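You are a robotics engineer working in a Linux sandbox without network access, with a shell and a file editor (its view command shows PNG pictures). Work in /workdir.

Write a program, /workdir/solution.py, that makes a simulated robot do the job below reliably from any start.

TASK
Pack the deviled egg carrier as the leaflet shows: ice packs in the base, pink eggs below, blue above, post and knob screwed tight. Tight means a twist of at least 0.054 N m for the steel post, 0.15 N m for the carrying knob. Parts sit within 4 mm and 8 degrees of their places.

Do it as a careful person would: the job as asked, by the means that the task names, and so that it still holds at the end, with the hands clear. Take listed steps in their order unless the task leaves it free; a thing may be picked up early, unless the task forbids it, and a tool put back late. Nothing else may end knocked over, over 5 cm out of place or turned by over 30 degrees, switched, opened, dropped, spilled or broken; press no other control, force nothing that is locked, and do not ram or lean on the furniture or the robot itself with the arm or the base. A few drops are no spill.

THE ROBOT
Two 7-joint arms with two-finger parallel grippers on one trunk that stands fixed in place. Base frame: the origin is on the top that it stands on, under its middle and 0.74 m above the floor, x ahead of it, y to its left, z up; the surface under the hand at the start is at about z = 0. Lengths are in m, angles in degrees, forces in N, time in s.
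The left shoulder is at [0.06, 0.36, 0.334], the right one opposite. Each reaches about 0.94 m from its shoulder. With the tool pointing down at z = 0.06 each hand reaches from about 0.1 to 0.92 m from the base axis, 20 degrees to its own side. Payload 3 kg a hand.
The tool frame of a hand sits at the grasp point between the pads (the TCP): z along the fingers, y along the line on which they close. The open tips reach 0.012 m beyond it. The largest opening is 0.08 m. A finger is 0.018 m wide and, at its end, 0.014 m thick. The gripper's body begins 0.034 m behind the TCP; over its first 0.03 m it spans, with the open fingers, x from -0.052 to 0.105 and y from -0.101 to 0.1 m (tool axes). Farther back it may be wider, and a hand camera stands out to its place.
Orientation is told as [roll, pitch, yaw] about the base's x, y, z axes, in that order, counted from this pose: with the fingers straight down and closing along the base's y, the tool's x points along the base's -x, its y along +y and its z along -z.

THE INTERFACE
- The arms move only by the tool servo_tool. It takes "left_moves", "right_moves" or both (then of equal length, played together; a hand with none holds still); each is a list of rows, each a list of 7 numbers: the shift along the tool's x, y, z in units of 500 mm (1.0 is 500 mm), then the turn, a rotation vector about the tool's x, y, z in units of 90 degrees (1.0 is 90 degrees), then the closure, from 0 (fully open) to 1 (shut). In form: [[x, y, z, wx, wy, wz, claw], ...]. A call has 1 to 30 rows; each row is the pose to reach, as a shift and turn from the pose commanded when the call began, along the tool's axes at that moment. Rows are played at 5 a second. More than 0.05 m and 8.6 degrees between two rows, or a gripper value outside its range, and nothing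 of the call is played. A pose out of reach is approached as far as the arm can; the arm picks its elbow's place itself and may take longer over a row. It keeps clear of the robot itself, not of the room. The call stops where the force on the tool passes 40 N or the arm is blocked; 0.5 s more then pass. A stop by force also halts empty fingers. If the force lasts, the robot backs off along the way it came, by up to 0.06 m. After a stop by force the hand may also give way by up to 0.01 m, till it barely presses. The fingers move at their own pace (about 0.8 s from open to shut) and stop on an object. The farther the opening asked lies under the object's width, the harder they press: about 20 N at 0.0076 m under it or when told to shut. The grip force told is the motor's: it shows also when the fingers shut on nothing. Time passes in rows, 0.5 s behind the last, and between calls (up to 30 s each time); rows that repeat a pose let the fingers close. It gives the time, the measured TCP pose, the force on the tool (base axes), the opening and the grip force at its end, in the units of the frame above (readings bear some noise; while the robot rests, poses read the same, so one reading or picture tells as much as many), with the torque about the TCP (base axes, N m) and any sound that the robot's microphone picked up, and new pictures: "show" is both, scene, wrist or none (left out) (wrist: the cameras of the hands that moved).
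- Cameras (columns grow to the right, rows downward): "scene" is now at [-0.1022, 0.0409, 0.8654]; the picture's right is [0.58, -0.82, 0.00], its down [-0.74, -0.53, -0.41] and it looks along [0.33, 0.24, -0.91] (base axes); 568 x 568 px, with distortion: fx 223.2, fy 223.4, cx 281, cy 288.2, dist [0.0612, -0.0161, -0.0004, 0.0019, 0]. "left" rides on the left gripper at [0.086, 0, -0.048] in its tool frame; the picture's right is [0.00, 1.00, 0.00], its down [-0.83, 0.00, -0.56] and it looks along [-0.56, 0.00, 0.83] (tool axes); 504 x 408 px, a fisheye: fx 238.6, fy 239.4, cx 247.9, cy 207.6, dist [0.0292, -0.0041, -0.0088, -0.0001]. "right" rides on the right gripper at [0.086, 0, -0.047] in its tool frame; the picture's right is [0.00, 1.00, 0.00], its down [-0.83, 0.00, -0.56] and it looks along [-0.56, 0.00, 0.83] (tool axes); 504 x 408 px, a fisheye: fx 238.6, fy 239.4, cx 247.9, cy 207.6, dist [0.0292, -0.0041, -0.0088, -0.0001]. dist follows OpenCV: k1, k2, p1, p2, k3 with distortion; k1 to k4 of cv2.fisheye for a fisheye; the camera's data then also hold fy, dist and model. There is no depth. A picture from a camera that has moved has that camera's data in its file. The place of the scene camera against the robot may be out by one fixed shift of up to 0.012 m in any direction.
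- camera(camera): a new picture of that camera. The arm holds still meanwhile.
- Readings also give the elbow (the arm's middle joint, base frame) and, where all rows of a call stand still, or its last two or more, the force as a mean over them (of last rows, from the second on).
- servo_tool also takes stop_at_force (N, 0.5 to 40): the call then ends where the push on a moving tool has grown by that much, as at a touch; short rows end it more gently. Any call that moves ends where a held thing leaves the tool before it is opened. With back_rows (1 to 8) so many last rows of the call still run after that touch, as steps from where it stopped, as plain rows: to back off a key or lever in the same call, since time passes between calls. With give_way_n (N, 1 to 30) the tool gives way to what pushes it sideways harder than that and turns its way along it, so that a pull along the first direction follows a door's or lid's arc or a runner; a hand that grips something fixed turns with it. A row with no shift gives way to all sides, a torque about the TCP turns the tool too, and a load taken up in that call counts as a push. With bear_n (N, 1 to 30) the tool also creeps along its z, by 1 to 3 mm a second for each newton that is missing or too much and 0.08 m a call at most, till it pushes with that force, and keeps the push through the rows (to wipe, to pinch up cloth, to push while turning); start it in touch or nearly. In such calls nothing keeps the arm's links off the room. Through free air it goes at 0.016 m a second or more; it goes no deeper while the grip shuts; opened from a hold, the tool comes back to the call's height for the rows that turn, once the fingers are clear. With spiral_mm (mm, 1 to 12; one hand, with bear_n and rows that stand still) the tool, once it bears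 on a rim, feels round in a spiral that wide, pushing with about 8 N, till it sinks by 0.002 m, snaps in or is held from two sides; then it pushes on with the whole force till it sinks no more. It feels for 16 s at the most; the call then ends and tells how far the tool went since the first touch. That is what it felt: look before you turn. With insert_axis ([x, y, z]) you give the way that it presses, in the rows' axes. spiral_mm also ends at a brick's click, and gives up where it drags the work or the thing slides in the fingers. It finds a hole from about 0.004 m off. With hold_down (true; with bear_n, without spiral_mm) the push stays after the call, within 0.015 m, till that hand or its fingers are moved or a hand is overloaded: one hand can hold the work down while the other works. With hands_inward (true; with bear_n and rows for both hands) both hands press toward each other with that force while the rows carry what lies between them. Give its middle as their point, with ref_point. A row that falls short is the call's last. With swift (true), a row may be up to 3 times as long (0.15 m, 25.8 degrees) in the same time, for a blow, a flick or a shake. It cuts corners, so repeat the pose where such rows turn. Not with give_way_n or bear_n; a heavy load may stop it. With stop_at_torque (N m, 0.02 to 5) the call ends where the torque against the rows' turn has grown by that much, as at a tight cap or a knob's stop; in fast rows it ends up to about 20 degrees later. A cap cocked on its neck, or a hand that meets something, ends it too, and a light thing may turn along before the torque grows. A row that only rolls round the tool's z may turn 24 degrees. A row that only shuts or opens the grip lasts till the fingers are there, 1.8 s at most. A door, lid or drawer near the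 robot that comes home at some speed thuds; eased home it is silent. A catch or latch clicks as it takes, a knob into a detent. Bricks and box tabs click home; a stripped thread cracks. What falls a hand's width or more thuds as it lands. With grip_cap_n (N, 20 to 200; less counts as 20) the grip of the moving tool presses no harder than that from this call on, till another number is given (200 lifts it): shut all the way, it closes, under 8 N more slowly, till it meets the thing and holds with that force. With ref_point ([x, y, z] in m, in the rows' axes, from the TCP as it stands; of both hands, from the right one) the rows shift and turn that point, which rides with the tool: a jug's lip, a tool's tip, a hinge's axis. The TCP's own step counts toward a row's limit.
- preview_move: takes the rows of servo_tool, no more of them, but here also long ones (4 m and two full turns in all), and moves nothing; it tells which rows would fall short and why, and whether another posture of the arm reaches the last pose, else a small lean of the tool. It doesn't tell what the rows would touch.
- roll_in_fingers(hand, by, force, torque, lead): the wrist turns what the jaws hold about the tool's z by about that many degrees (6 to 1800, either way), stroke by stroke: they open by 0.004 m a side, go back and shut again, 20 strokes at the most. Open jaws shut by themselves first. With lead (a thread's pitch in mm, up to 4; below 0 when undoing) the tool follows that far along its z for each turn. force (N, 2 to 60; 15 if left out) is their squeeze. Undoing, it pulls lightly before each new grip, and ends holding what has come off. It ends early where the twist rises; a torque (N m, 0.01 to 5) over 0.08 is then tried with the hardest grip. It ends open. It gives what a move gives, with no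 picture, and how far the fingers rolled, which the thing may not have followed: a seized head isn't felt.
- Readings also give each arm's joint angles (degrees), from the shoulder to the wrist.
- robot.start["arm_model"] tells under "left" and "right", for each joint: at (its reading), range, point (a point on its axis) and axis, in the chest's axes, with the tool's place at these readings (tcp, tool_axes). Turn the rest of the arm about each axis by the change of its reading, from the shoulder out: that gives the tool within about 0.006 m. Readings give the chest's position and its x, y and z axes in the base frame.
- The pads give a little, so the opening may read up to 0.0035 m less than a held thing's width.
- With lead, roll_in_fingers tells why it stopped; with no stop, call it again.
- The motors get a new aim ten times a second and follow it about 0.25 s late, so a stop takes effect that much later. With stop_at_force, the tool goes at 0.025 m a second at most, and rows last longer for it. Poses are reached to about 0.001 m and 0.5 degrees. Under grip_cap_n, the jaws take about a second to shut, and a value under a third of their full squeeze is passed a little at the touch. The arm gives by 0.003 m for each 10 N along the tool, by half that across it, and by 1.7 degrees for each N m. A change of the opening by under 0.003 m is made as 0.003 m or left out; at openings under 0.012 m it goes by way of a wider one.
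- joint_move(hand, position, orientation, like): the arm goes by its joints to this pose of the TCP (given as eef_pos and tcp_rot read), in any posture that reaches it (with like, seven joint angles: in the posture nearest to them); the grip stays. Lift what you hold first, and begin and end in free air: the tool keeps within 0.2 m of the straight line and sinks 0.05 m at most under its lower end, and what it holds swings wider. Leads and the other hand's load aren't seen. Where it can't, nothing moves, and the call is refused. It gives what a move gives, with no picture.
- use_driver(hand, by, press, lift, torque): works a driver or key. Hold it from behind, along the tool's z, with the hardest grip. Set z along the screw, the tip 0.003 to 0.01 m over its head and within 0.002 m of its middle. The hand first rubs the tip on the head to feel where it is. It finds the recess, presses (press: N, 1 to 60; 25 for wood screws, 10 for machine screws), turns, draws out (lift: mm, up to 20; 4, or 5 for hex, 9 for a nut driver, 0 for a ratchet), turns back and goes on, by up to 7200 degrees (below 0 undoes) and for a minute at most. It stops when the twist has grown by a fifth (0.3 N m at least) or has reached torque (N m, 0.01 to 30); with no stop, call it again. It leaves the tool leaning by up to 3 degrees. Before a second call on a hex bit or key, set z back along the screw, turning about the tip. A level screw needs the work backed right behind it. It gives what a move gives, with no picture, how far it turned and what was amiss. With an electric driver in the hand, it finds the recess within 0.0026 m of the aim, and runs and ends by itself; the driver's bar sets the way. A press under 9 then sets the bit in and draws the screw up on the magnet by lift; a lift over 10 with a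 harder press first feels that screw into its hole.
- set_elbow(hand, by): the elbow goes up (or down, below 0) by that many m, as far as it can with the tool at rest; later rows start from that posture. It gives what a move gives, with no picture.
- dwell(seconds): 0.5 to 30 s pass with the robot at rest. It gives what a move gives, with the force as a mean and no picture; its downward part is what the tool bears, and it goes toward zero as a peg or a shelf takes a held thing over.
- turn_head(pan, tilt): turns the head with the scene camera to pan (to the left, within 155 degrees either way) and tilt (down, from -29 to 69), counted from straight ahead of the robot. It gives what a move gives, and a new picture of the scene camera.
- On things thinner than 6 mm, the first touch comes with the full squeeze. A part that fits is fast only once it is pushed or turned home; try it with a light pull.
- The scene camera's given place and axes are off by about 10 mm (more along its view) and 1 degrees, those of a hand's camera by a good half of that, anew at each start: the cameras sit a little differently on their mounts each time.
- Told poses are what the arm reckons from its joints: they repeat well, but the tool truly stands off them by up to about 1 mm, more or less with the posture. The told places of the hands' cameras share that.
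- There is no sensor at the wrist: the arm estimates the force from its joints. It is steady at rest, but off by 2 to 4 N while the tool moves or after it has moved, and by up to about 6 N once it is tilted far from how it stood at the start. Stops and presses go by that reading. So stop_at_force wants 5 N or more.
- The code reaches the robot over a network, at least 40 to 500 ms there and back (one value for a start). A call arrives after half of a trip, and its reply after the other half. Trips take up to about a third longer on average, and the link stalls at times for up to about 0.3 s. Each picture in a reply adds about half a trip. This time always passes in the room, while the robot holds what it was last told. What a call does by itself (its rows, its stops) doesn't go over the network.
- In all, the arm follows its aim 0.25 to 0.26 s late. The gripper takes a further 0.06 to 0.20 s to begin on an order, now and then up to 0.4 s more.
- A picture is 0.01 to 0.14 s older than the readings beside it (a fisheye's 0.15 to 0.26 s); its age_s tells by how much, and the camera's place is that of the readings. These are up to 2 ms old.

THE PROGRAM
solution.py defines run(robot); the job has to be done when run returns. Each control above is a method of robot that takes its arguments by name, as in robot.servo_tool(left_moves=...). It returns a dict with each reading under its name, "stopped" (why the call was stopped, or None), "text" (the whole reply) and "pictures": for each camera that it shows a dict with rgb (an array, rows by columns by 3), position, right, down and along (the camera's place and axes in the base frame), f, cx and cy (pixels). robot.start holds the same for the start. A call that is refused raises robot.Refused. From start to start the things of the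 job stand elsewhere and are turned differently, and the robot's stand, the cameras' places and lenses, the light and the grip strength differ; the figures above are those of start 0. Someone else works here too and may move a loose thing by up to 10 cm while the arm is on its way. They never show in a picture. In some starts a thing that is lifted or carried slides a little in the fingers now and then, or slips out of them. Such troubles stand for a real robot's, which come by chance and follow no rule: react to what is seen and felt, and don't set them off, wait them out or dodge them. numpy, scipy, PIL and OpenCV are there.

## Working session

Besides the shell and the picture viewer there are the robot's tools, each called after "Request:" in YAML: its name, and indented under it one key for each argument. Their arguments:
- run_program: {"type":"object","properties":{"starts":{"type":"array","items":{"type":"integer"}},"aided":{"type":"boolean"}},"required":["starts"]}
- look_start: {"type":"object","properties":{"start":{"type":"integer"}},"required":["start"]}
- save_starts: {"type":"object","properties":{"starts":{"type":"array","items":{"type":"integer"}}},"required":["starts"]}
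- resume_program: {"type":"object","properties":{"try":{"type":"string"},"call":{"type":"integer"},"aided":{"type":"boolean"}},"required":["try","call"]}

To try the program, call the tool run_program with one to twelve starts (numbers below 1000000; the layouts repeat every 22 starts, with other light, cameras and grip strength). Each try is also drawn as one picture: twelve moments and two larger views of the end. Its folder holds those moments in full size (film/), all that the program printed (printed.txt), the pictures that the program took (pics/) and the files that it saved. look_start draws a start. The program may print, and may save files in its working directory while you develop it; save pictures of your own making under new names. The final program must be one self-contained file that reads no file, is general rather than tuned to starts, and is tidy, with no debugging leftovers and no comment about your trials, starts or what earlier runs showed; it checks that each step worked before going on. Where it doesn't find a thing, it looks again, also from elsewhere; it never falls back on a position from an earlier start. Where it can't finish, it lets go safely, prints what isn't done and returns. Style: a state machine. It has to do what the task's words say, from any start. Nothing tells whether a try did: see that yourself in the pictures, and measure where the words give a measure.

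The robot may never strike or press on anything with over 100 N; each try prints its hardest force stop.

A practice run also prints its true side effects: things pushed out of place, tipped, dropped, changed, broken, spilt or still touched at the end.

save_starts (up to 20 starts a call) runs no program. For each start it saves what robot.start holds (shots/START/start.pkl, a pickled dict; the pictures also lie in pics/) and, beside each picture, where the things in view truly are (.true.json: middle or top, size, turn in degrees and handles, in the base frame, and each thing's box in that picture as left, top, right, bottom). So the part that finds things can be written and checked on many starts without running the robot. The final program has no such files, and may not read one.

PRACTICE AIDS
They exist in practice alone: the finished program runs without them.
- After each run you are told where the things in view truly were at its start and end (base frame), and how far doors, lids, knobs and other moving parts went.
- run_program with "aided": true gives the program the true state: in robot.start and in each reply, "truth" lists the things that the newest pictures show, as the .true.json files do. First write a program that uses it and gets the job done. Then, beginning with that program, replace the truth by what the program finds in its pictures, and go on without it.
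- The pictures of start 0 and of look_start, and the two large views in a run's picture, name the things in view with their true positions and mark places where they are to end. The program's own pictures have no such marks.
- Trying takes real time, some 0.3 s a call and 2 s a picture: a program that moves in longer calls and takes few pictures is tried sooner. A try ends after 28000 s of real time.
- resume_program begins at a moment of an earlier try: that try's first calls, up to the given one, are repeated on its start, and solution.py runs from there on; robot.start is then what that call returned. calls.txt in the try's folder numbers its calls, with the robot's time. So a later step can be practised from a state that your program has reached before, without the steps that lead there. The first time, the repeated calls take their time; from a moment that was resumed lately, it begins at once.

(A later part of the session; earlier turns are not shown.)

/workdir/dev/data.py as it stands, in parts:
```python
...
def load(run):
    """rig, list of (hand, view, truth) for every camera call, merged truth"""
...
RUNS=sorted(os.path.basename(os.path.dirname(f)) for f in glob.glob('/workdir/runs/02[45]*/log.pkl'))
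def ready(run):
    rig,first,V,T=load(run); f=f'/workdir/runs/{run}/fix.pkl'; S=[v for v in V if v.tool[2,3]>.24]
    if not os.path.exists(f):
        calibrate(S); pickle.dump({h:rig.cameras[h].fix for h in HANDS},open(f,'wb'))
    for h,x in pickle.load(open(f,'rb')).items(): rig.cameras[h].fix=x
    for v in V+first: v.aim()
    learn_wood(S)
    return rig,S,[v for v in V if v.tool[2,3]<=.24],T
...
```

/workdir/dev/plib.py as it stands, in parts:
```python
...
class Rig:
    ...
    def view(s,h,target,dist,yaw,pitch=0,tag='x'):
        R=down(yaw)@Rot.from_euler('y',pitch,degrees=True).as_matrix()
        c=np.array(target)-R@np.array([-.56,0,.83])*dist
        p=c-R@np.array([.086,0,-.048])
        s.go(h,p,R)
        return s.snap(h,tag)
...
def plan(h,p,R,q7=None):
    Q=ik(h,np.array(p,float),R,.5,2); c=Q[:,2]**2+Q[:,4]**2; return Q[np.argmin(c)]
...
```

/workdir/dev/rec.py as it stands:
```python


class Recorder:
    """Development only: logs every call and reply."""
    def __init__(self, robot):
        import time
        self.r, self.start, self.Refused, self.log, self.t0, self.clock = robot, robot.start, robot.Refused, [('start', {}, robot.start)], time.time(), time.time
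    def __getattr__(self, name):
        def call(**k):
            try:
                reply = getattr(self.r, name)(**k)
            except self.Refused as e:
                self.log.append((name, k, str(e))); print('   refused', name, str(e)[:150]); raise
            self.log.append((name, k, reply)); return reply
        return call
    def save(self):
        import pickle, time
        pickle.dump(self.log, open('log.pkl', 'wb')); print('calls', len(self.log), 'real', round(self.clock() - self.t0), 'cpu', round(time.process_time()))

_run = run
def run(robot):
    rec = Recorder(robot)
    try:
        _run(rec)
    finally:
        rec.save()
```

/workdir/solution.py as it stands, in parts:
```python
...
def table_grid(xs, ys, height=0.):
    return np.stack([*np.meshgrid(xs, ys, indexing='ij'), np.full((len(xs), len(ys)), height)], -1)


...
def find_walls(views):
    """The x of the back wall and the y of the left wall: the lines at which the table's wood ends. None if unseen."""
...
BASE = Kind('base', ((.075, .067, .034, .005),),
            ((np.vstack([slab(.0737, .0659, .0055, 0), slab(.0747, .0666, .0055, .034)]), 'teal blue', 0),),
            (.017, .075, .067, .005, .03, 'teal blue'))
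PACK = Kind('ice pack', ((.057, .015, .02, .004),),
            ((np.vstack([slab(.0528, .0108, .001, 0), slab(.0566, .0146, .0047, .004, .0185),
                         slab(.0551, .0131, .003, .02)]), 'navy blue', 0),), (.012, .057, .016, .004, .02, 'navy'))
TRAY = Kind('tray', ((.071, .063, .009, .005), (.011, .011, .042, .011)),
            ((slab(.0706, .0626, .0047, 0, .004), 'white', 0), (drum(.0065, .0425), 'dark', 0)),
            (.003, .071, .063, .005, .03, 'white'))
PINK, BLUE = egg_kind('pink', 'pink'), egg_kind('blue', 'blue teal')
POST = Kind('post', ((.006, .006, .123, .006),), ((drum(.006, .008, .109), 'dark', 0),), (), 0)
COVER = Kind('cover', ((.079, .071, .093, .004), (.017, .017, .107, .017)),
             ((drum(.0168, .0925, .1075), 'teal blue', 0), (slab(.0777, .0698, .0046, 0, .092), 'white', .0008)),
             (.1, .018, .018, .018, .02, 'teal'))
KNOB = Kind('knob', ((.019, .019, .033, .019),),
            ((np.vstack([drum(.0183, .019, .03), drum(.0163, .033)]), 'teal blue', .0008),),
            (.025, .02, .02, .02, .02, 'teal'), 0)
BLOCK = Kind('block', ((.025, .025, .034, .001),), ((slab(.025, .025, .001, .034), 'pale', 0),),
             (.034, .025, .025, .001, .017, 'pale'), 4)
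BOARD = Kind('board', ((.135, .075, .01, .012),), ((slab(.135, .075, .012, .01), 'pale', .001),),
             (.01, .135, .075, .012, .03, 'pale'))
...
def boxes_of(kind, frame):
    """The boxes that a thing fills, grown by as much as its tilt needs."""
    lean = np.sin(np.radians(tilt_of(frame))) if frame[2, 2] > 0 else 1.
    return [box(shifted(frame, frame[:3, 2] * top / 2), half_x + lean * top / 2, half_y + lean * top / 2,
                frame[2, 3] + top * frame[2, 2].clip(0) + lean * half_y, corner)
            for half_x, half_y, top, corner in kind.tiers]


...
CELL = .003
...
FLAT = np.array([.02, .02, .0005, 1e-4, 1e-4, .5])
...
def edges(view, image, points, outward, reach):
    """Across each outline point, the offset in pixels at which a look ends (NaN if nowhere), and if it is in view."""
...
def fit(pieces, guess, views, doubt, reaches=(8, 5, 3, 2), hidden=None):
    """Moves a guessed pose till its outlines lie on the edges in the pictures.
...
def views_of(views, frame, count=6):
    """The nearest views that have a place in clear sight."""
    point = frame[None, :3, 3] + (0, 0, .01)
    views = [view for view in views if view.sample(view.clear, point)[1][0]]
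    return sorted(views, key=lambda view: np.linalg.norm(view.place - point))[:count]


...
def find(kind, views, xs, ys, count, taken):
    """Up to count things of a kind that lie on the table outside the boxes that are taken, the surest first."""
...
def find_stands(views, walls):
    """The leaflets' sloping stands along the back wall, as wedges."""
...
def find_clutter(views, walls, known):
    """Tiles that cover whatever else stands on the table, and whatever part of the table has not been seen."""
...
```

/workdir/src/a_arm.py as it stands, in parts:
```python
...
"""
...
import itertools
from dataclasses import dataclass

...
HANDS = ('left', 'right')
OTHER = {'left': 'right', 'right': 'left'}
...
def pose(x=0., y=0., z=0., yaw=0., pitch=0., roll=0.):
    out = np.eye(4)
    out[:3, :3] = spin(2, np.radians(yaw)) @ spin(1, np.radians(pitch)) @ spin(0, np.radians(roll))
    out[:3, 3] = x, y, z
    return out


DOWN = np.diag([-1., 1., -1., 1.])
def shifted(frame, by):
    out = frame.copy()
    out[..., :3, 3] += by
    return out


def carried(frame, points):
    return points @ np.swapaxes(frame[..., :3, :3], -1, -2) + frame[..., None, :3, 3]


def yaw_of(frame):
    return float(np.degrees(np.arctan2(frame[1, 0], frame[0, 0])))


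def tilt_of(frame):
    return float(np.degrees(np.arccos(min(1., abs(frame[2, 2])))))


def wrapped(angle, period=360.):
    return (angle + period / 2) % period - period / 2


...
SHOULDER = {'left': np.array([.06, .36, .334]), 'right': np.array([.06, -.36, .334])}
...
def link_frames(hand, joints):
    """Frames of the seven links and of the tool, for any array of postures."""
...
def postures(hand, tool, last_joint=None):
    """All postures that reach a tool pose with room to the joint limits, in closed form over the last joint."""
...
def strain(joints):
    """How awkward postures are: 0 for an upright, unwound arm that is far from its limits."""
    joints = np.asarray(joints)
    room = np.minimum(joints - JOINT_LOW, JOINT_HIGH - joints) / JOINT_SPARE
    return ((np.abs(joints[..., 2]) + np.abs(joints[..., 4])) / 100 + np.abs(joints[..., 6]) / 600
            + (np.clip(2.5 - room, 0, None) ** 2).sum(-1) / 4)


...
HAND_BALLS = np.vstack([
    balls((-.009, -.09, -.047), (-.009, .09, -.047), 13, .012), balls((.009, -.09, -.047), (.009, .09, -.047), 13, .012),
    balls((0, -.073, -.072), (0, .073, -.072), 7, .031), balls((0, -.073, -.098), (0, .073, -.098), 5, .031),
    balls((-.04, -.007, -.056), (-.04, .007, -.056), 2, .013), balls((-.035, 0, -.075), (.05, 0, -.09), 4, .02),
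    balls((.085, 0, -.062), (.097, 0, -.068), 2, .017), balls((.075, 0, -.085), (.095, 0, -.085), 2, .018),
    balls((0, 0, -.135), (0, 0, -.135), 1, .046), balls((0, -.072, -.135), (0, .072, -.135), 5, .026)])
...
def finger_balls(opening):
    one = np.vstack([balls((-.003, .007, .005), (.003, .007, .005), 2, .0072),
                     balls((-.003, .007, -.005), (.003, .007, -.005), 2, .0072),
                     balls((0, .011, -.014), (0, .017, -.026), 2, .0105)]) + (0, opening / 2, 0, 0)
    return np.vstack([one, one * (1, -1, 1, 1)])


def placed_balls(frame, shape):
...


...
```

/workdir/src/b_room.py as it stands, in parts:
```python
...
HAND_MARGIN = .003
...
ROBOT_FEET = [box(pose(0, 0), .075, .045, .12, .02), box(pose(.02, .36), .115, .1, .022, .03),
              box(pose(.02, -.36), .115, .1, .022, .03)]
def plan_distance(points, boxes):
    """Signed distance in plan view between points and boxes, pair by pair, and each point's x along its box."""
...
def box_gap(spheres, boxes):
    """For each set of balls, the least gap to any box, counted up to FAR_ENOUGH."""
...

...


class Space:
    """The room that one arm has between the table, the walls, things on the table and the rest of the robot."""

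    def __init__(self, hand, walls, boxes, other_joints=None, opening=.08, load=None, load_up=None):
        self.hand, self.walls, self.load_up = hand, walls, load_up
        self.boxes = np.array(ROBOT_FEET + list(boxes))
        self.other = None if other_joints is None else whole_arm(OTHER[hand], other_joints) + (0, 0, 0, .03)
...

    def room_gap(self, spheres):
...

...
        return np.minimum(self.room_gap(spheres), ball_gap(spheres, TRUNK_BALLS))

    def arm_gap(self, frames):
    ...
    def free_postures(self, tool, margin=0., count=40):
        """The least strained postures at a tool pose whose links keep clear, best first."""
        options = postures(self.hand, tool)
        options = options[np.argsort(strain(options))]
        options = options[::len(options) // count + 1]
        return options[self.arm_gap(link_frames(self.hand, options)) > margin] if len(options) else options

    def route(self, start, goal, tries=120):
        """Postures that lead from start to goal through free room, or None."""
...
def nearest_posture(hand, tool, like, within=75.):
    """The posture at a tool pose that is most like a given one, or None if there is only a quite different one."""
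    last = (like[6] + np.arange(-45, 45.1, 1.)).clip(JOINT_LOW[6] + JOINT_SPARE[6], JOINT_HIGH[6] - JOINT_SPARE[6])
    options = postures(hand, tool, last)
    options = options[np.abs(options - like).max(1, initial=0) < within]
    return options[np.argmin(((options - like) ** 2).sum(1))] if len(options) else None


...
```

View /workdir/v/f1.png

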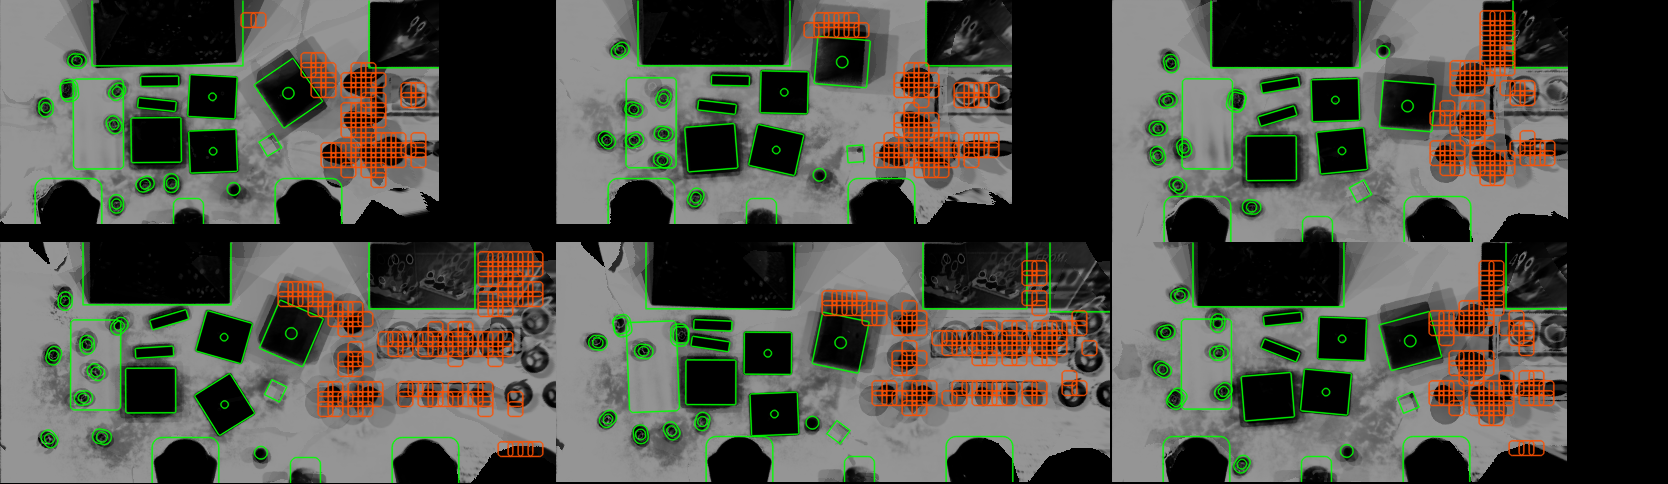

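```bash
cd /workdir && python3 - <<'EOF'
s=open('src/a_arm.py').read()
s=s.replace('''    centres = carried(frame, shape[:, :3])
    return np.concatenate([centres, np.broadcast_to(shape[:, 3:], centres.shape[:-1] + (1,))], -1)''','''    centres = carried(frame, shape[..., :3])
    return np.concatenate([centres, np.broadcast_to(shape[..., 3:], centres.shape[:-1] + (1,))], -1)''')
s=s.replace("import itertools\n","import heapq\nimport itertools\n")
open('src/a_arm.py','w').write(s)
s=open('src/b_room.py').read()
s=s.replace('''        self.tool_shape = np.vstack([HAND_BALLS + (0, 0, 0, HAND_MARGIN), finger_balls(opening)]
                                    + ([] if load is None else [load]))
''','''        self.tool_shape = np.vstack([hand_shape(opening)] + ([] if load is None else [load]))
''')
s=s.replace('''class Space:
''','''def hand_shape(opening):
    return np.vstack([HAND_BALLS + (0, 0, 0, HAND_MARGIN), finger_balls(opening)])


class Space:
''')
s=s.replace('''    def tool_gap(self, tools):
        spheres = placed_balls(tools, self.tool_shape)
''','''    def tool_gap(self, tools, shapes=None):
        spheres = placed_balls(tools, self.tool_shape if shapes is None else shapes)
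''')
open('src/b_room.py','w').write(s)
EOF
cat > src/g_table.py <<'EOF'


# ---------------------------------------------------------------------------------------------------------------------
# What is known about the table
# ---------------------------------------------------------------------------------------------------------------------

STOCK = {BASE: 1, TRAY: 2, COVER: 1, PACK: 2, KNOB: 1, PINK: 4, BLUE: 4, BOARD: 1, BLOCK: 1}
POST_IN_BLOCK = pose(z=.004)


@dataclass(eq=False)
class Thing:
    kind: Kind
    frame: np.ndarray


class Table:
    """The walls, the things that lie loose, and the stack: the carrier's base with all that is packed on it."""

    def __init__(self, walls):
        self.walls = walls
        self.stands, self.clutter, self.loose, self.stack = [], [], [], []

    @property
    def base(self):
        return self.stack[0]

    def things(self, without=()):
        return [thing for thing in self.loose + self.stack if thing not in without]

    def lying(self, kind):
        return [thing for thing in self.loose if thing.kind is kind]

    def boxes(self, without=()):
        filled = [each for thing in self.things(without) for each in boxes_of(thing.kind, thing.frame)]
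        return self.stands + self.clutter + filled

    def note(self, thing, frame):
        """Takes note of a thing's new pose. The stack moves as one."""
        change = frame @ np.linalg.inv(thing.frame)
        for each in self.stack if thing in self.stack else [thing]:
            each.frame = change @ each.frame

    def level_at(self, frame):
        """The height of what a small thing stands on: the board or the table."""
        boards = [boxes_of(BOARD, board.frame)[0] for board in self.lying(BOARD)]
        return max([0.] + [each[6] for each in boards if plan_distance(frame[:3, 3], np.array(each))[0] < 0])


def level(frame, height=None):
    return pose(frame[0, 3], frame[1, 3], frame[2, 3] if height is None else height, yaw_of(frame))


def hidden_by(things):
    """A test of which points a view cannot see for the things in front of them."""
    def hidden(view, points):
        lines = points[:, None] + np.linspace(0, 1, 50)[:, None] ** 1.5 * (view.place - points)[:, None]
        out = np.zeros(len(points), bool)
        for thing in things:
            own = carried(np.linalg.inv(thing.frame), lines)
            if np.linalg.norm(own, axis=-1).min() < .15:
                for half_x, half_y, top, corner in thing.kind.tiers:
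                    inside = plan_distance(own, np.array([0, 0, 0, half_x, half_y, corner]))[0] < .002
                    inside &= (own[..., 2] > -.002) & (own[..., 2] < top + .002)
                    out |= inside.any(1) & ~inside[:, 0]
        return out
    return hidden


def settled(egg, views, table):
    """An egg's pose, set flat on what it stands on unless it clearly leans."""
    if tilt_of(egg.frame) > 14:
        return egg.frame
    return fit(egg.kind.outlines, level(egg.frame, table.level_at(egg.frame)), views_of(views, egg.frame), FLAT)[0]


def take_stock(views, table):
    """Finds all that is not yet packed, and what else is in the way. Gives the kinds of which some are missing."""
    xs, ys = np.arange(-.05, table.walls[0], CELL), np.arange(-.55, table.walls[1], CELL)
    table.stands, table.clutter, table.loose = find_stands(views, table.walls), [], []
    missing = []
    for kind, count in STOCK.items():
        count -= sum(thing.kind is kind for thing in table.stack)
        taken = ROBOT_FEET + (table.stands if kind is BOARD else table.boxes(table.lying(BOARD)))
        found = [Thing(kind, frame) for frame in find(kind, views, xs, ys, count, taken)] if count else []
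        (table.stack if kind is BASE else table.loose).extend(found)
        if len(found) < count:
            missing.append(kind)
    for egg in table.lying(PINK) + table.lying(BLUE):
        egg.frame = settled(egg, views, table)
    if not any(thing.kind is POST for thing in table.stack):
        table.loose += [Thing(POST, block.frame @ POST_IN_BLOCK) for block in table.lying(BLOCK)]
    table.clutter = find_clutter(views, table.walls, ROBOT_FEET + table.boxes())
    return missing
EOF
cat > src/h_plan.py <<'EOF'


# ---------------------------------------------------------------------------------------------------------------------
# Planning: which hand takes a thing how, and by way of which spot
# ---------------------------------------------------------------------------------------------------------------------

HOVER = .075
SAME = np.eye(4)
HALF_TURN = pose(yaw=180)


@dataclass(frozen=True, eq=False)
class Grip:
    tool: np.ndarray  # the tool's pose in the thing's frame
    width: float
    cost: float


@dataclass(frozen=True, eq=False)
class Handling:
    grips: list
    play: float            # how much wider than the thing the fingers open to take it
    release: float         # how much wider they open to let it go
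    rise: float = .04      # the straight lift that takes it clear
    tips: tuple = (SAME,)  # poses, from how it lies, into which the closing fingers may tip it


def grips(height, yaws, leans, width, along=0., cost=0.):
    return [Grip(pose(along, 0, height, yaw) @ DOWN @ pose(pitch=lean), width, cost + (lean / 40) ** 2 + (lean < 0) / 2)
            for yaw in yaws for lean in leans]


def egg_grips(yaw):
    width = np.hypot(.054 * np.sin(np.radians(yaw)), .041 * np.cos(np.radians(yaw)))
    cost = 1.2 * abs(np.sin(np.radians(2 * yaw))) + .7 * abs(np.sin(np.radians(yaw)))
    return [grip for height, extra in ((.02, 0), (.023, .6))
            for grip in grips(height, [yaw], (0, 15, 30, 45, -15), width, cost=cost + extra)]


def tipped(roll):
    """An ice pack tipped about one of its long lower edges."""
    edge = -np.sign(roll) * .011
    return pose(y=edge, z=.001) @ pose(roll=roll) @ pose(y=-edge)


ALL_ROUND = range(0, 360, 15)
EGG_HANDLING = Handling([grip for yaw in ALL_ROUND for grip in egg_grips(yaw)], .013, .007)
HANDLING = {
    BASE: Handling(grips(.025, [yaw + 90 for yaw in ALL_ROUND if abs(wrapped(yaw, 180)) < 50], (0, 10, 20), .024),
                   .016, .014, .045),
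    PACK: Handling([grip for along in (-.026, .026) for grip in grips(.022, (0, 180), (0, 15, -15), .0293, along)],
                   .016, .005, tips=(SAME, tipped(12), tipped(-12), tipped(20), tipped(-20))),
    TRAY: Handling(grips(.04, ALL_ROUND, (0, 12, 24, -12), .0215), .02, .012),
    PINK: EGG_HANDLING,
    BLUE: EGG_HANDLING,
    POST: Handling(grips(.099, ALL_ROUND, (0, 15, 30, -15), .0113), .022, .018, .05),
    COVER: Handling(grips(.1065, ALL_ROUND, (0,), .0338) + grips(.1085, ALL_ROUND, (12, -12), .0338, cost=1), .02, .016),
    KNOB: Handling(grips(.025, ALL_ROUND, (0, 12, 24, -12), .0367), .018, .014),
}


@dataclass(frozen=True, eq=False)
class Goal:
    frames: list           # poses, all as good, at which a thing may be let go
    rise: float = .04      # from how far above it is lowered
    inside: tuple = ()     # things into which the fingers reach
    upright: bool = False  # whether the tool has to point straight down


@dataclass(frozen=True, eq=False)
class Landing:
    """A tool pose at a thing, with the postures before and after: drawn back empty, and raised with the load."""
    tool: np.ndarray
    hover: np.ndarray
    raised: np.ndarray
    cost: float


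@dataclass(frozen=True, eq=False)
class Plan:
    hand: str
    thing: Thing
    grip: Grip
    goal: Goal
    take: Landing
    put: Landing
    cost: float


def load_balls(kind, in_tool):
    """Small balls spread through a held thing, in the tool's frame."""
    points = []
    for half_x, half_y, top, corner in kind.tiers:
        steps = [np.linspace(-half, half, 2 * int(half / .03) + 3) for half in (half_x - .003, half_y - .003)]
        grid = np.array(list(itertools.product(*steps, np.linspace(.004, top - .003, int(top / .04) + 2))))
        points.append(grid[plan_distance(grid, np.array([0, 0, 0, half_x, half_y, corner]))[0] < 0])
    points = carried(in_tool, np.vstack(points))
    return np.column_stack([points, np.full(len(points), .0035)])


def unease(hand, places):
    """How far places on the table lie outside the ring in which an arm works well with the tool upright."""
    reach = np.linalg.norm(np.asarray(places)[..., :2] - SHOULDER[hand][:2], axis=-1)
    return (.36 - reach).clip(0) + (reach - .68).clip(0)


class Planner:
    def __init__(self, table, parked):
        self.table, self.parked = table, parked

    def space(self, hand, without=(), **options):
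        return Space(hand, self.table.walls, self.table.boxes(without), self.parked.get(OTHER[hand]), **options)

    def loaded_space(self, hand, thing, in_tool, opening):
        return self.space(hand, self.riders(thing), opening=opening, load=load_balls(thing.kind, in_tool),
                          load_up=in_tool[:3, 2])

    def riders(self, thing):
        return self.table.stack if thing in self.table.stack else [thing]

    @staticmethod
    def estimates(space, tools, openings, rise):
        """For tool poses, a lower bound of the cost of landing there: infinite where the hand or the reach forbids it."""
        tracks = np.stack([tools @ pose(z=-back) for back in (0, .02, .045, HOVER)]
                          + [shifted(tools, (0, 0, rise * share)) for share in (.4, 1)], 1)
        shapes = np.array([hand_shape(opening) for opening in openings])[:, None]
        gaps = space.tool_gap(tracks[:, :1], shapes)[:, 0]
        costs = np.full(len(tools), np.inf)
        for i in np.flatnonzero(gaps > 0):
            options = postures(space.hand, tools[i])
            if len(options) and (gap := space.tool_gap(tracks[i], shapes[i]).min()) > 0:
                costs[i] = strain(options).min() + 2 * max(0., 1 - gap / .007) ** 2
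        return costs

    @staticmethod
    def landings(space, tool, rise, estimate):
        """A few unlike ways for the arm to land at a tool pose."""
        found, options = [], space.free_postures(tool)
        while len(options) and len(found) < 3:
            joints = options[0]
            ends = [nearest_posture(space.hand, end, joints, 45) for end in (tool @ pose(z=-HOVER), shifted(tool, (0, 0, rise)))]
            if all(end is not None for end in ends) and (gap := space.arm_gap(link_frames(space.hand, [joints, *ends])).min()) > 0:
                extra = strain([joints, *ends]).max() - strain(postures(space.hand, tool)).min() + max(0., 1 - gap / .02)
                found.append(Landing(tool, *ends, estimate + max(extra, 0.)))
                options = options[np.abs(options - joints).max(1) > 60]
            else:
                options = options[1:]
        return found

    def takes(self, thing):
        """The ways to take a thing up, as (estimate, hand, grip, tool)."""
        handling, found = HANDLING[thing.kind], []
        ways = list(itertools.product(handling.grips, handling.tips))
        tools = np.array([thing.frame @ tip @ grip.tool for grip, tip in ways])
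        for hand in HANDS:
            costs = self.estimates(self.space(hand, self.riders(thing)), tools,
                                   [grip.width + handling.play for grip, _ in ways], handling.rise)
            found += [(cost + grip.cost + tilt_of(tip) / 15, hand, grip, tool)
                      for cost, (grip, tip), tool in zip(costs, ways, tools) if cost < np.inf]
        return found

    def direct(self, thing, goal, takes, joints=None, limit=np.inf):
        """The cheapest plan to bring a thing to a goal in one grip. Given the arms' joints, the routes are checked."""
        handling, queue, order = HANDLING[thing.kind], [], itertools.count()
        spaces = {hand: (self.space(hand, self.riders(thing)), self.space(hand, [*self.riders(thing), *goal.inside]))
                  for hand in HANDS}
        for hand, frame in itertools.product(HANDS, goal.frames):
            own = [take for take in takes if take[1] == hand and take[0] < limit
                   and not (goal.upright and tilt_of(take[2].tool) > 1)]
            if own:
                tools = np.array([frame @ take[2].tool for take in own])
                costs = self.estimates(spaces[hand][1], tools, [take[2].width + handling.release for take in own], goal.rise)
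                queue += [(take[0] + cost, next(order), (take, cost, tool)) for take, cost, tool in zip(own, costs, tools)]
        heapq.heapify(queue)
        routes = 0
        for _ in range(150):
            if not queue or queue[0][0] >= limit or routes > 5:
                break
            item = heapq.heappop(queue)[2]
            if isinstance(item, Plan):
                routes += 1
                if joints is None or self.has_routes(item, joints[item.hand]):
                    return item
                continue
            (estimate, hand, grip, tool), put_estimate, put_tool = item
            ups = self.landings(spaces[hand][0], tool, handling.rise, estimate)
            for up, down in itertools.product(ups, ups and self.landings(spaces[hand][1], put_tool, goal.rise, put_estimate)):
                change = np.abs(up.raised - down.raised)
                if change[:6].max() < 130:
                    cost = up.cost + down.cost + change.max() / 300
                    heapq.heappush(queue, (cost, next(order), Plan(hand, thing, grip, goal, up, down, cost)))
        return None

    def has_routes(self, plan, joints):
        empty = self.space(plan.hand, opening=plan.grip.width + HANDLING[plan.thing.kind].play)
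        loaded = self.loaded_space(plan.hand, plan.thing, np.linalg.inv(plan.grip.tool), plan.grip.width)
        return bool(loaded.route(plan.take.raised, plan.put.raised) and empty.route(joints, plan.take.hover))

    def free_spots(self, thing, hands, kept_free):
        """Poses on the bare table where a thing has room, within easy reach of some hands; the best first."""
        half_x, half_y, _, corner = thing.kind.tiers[0]
        boxes = np.array(ROBOT_FEET + self.table.boxes([thing]) + list(kept_free))
        places = table_grid(np.arange(.1, self.table.walls[0] - .12, .015), np.arange(-.3, self.table.walls[1] - .08, .015))
        places, spots = places.reshape(-1, 3), []
        for yaw in (0, 45, 90, 135) if thing.kind.turns else (0,):
            rim = carried(pose(yaw=yaw), load_balls(thing.kind, SAME)[:, :3])
            rim = np.column_stack([np.unique(rim[:, :2].round(4), axis=0), np.zeros((len(np.unique(rim[:, :2].round(4), axis=0)), 2))])
            gaps = box_gap(np.column_stack([places, np.zeros(len(places))])[:, None] + rim, boxes + (0, 0, 0, 0, 0, 0, 1, 0))
            costs = 15 * sum(unease(hand, places) for hand in hands) - 25 * gaps + np.linalg.norm(places - thing.frame[:3, 3], axis=1)
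            costs[gaps < .012] = np.inf
            for _ in range(6):
                best = np.argmin(costs)
                if costs[best] < np.inf:
                    spots.append((costs[best], pose(*places[best], yaw)))
                    costs[np.linalg.norm(places - places[best], axis=1) < .05] = np.inf
        return [frame for _, frame in sorted(spots, key=lambda spot: spot[0])]

    def by_way_of_spot(self, thing, goal, takes, joints, kept_free=(), limit=np.inf):
        """The plan that sets a thing down on a spot from which it gets to its goal well, and the cost of both moves."""
        if not takes or thing.kind in (BASE, POST):
            return None, np.inf
        hands = {min(takes, key=lambda take: take[0])[1], min(HANDS, key=lambda hand: unease(hand, goal.frames[0][:3, 3]))}
        takes = sorted(takes, key=lambda take: take[0])[:40]
        best, lying, found = None, thing.frame, 0
        for spot in self.free_spots(thing, hands, kept_free)[:16]:
            frames = [spot @ turn @ tip for tip in HANDLING[thing.kind].tips[:3]
                      for turn in ([SAME, HALF_TURN] if thing.kind.turns else [pose(yaw=yaw) for yaw in ALL_ROUND[::2]])]
            first = self.direct(thing, Goal(frames), takes, joints, limit - 1)
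            if first:
                thing.frame = spot
                second = self.direct(thing, goal, self.takes(thing), limit=limit - first.cost)
                thing.frame = lying
                if second:
                    best, limit, found = first, first.cost + second.cost, found + 1
            if found > 1:
                break
        return best, limit if best else np.inf

    def toward(self, things, goal, joints):
        """The next move that brings one of some like things to a goal or nearer to it, or None."""
        takes = {thing: self.takes(thing) for thing in things}
        things = sorted(things, key=lambda thing: min([take[0] for take in takes[thing]], default=np.inf))
        best = None
        for thing in things:
            best = self.direct(thing, goal, takes[thing], joints, best.cost - .5 if best else np.inf) or best
        for thing in things if not best or best.cost > 5 else ():
            first, _ = self.by_way_of_spot(thing, goal, takes[thing], joints, limit=best.cost if best else np.inf)
            if first:
                return first
        return best
EOF
cat > dev/mkworld.py <<'EOF'
import sys; sys.path.insert(0,'/workdir/dev')
from data import *
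os.makedirs('/workdir/worlds',exist_ok=True)
for run in sys.argv[1:] or RUNS:
    rig,S,C,T=ready(run); t0=time.time(); tb=Table(find_walls(S)); miss=take_stock(S,tb)
    pickle.dump(dict(walls=tb.walls,stands=tb.stands,clutter=tb.clutter,things=[(t.kind.name,t.frame) for t in tb.stack+tb.loose]),open(f'/workdir/worlds/{run.split("start")[1]}.pkl','wb'))
    print(run,[k.name for k in miss],round(time.time()-t0,1),[round(tilt_of(t.frame)) for t in tb.loose if tilt_of(t.frame)>1])
EOF
sed -i 's/^CLOSE = True/CLOSE = False/' dev/s1.py; cat src/*.py dev/s1.py dev/rec.py > solution.py; python3 dev/mkworld.py 024_start0
```

```text
024_start0 [] 6.8 []
```

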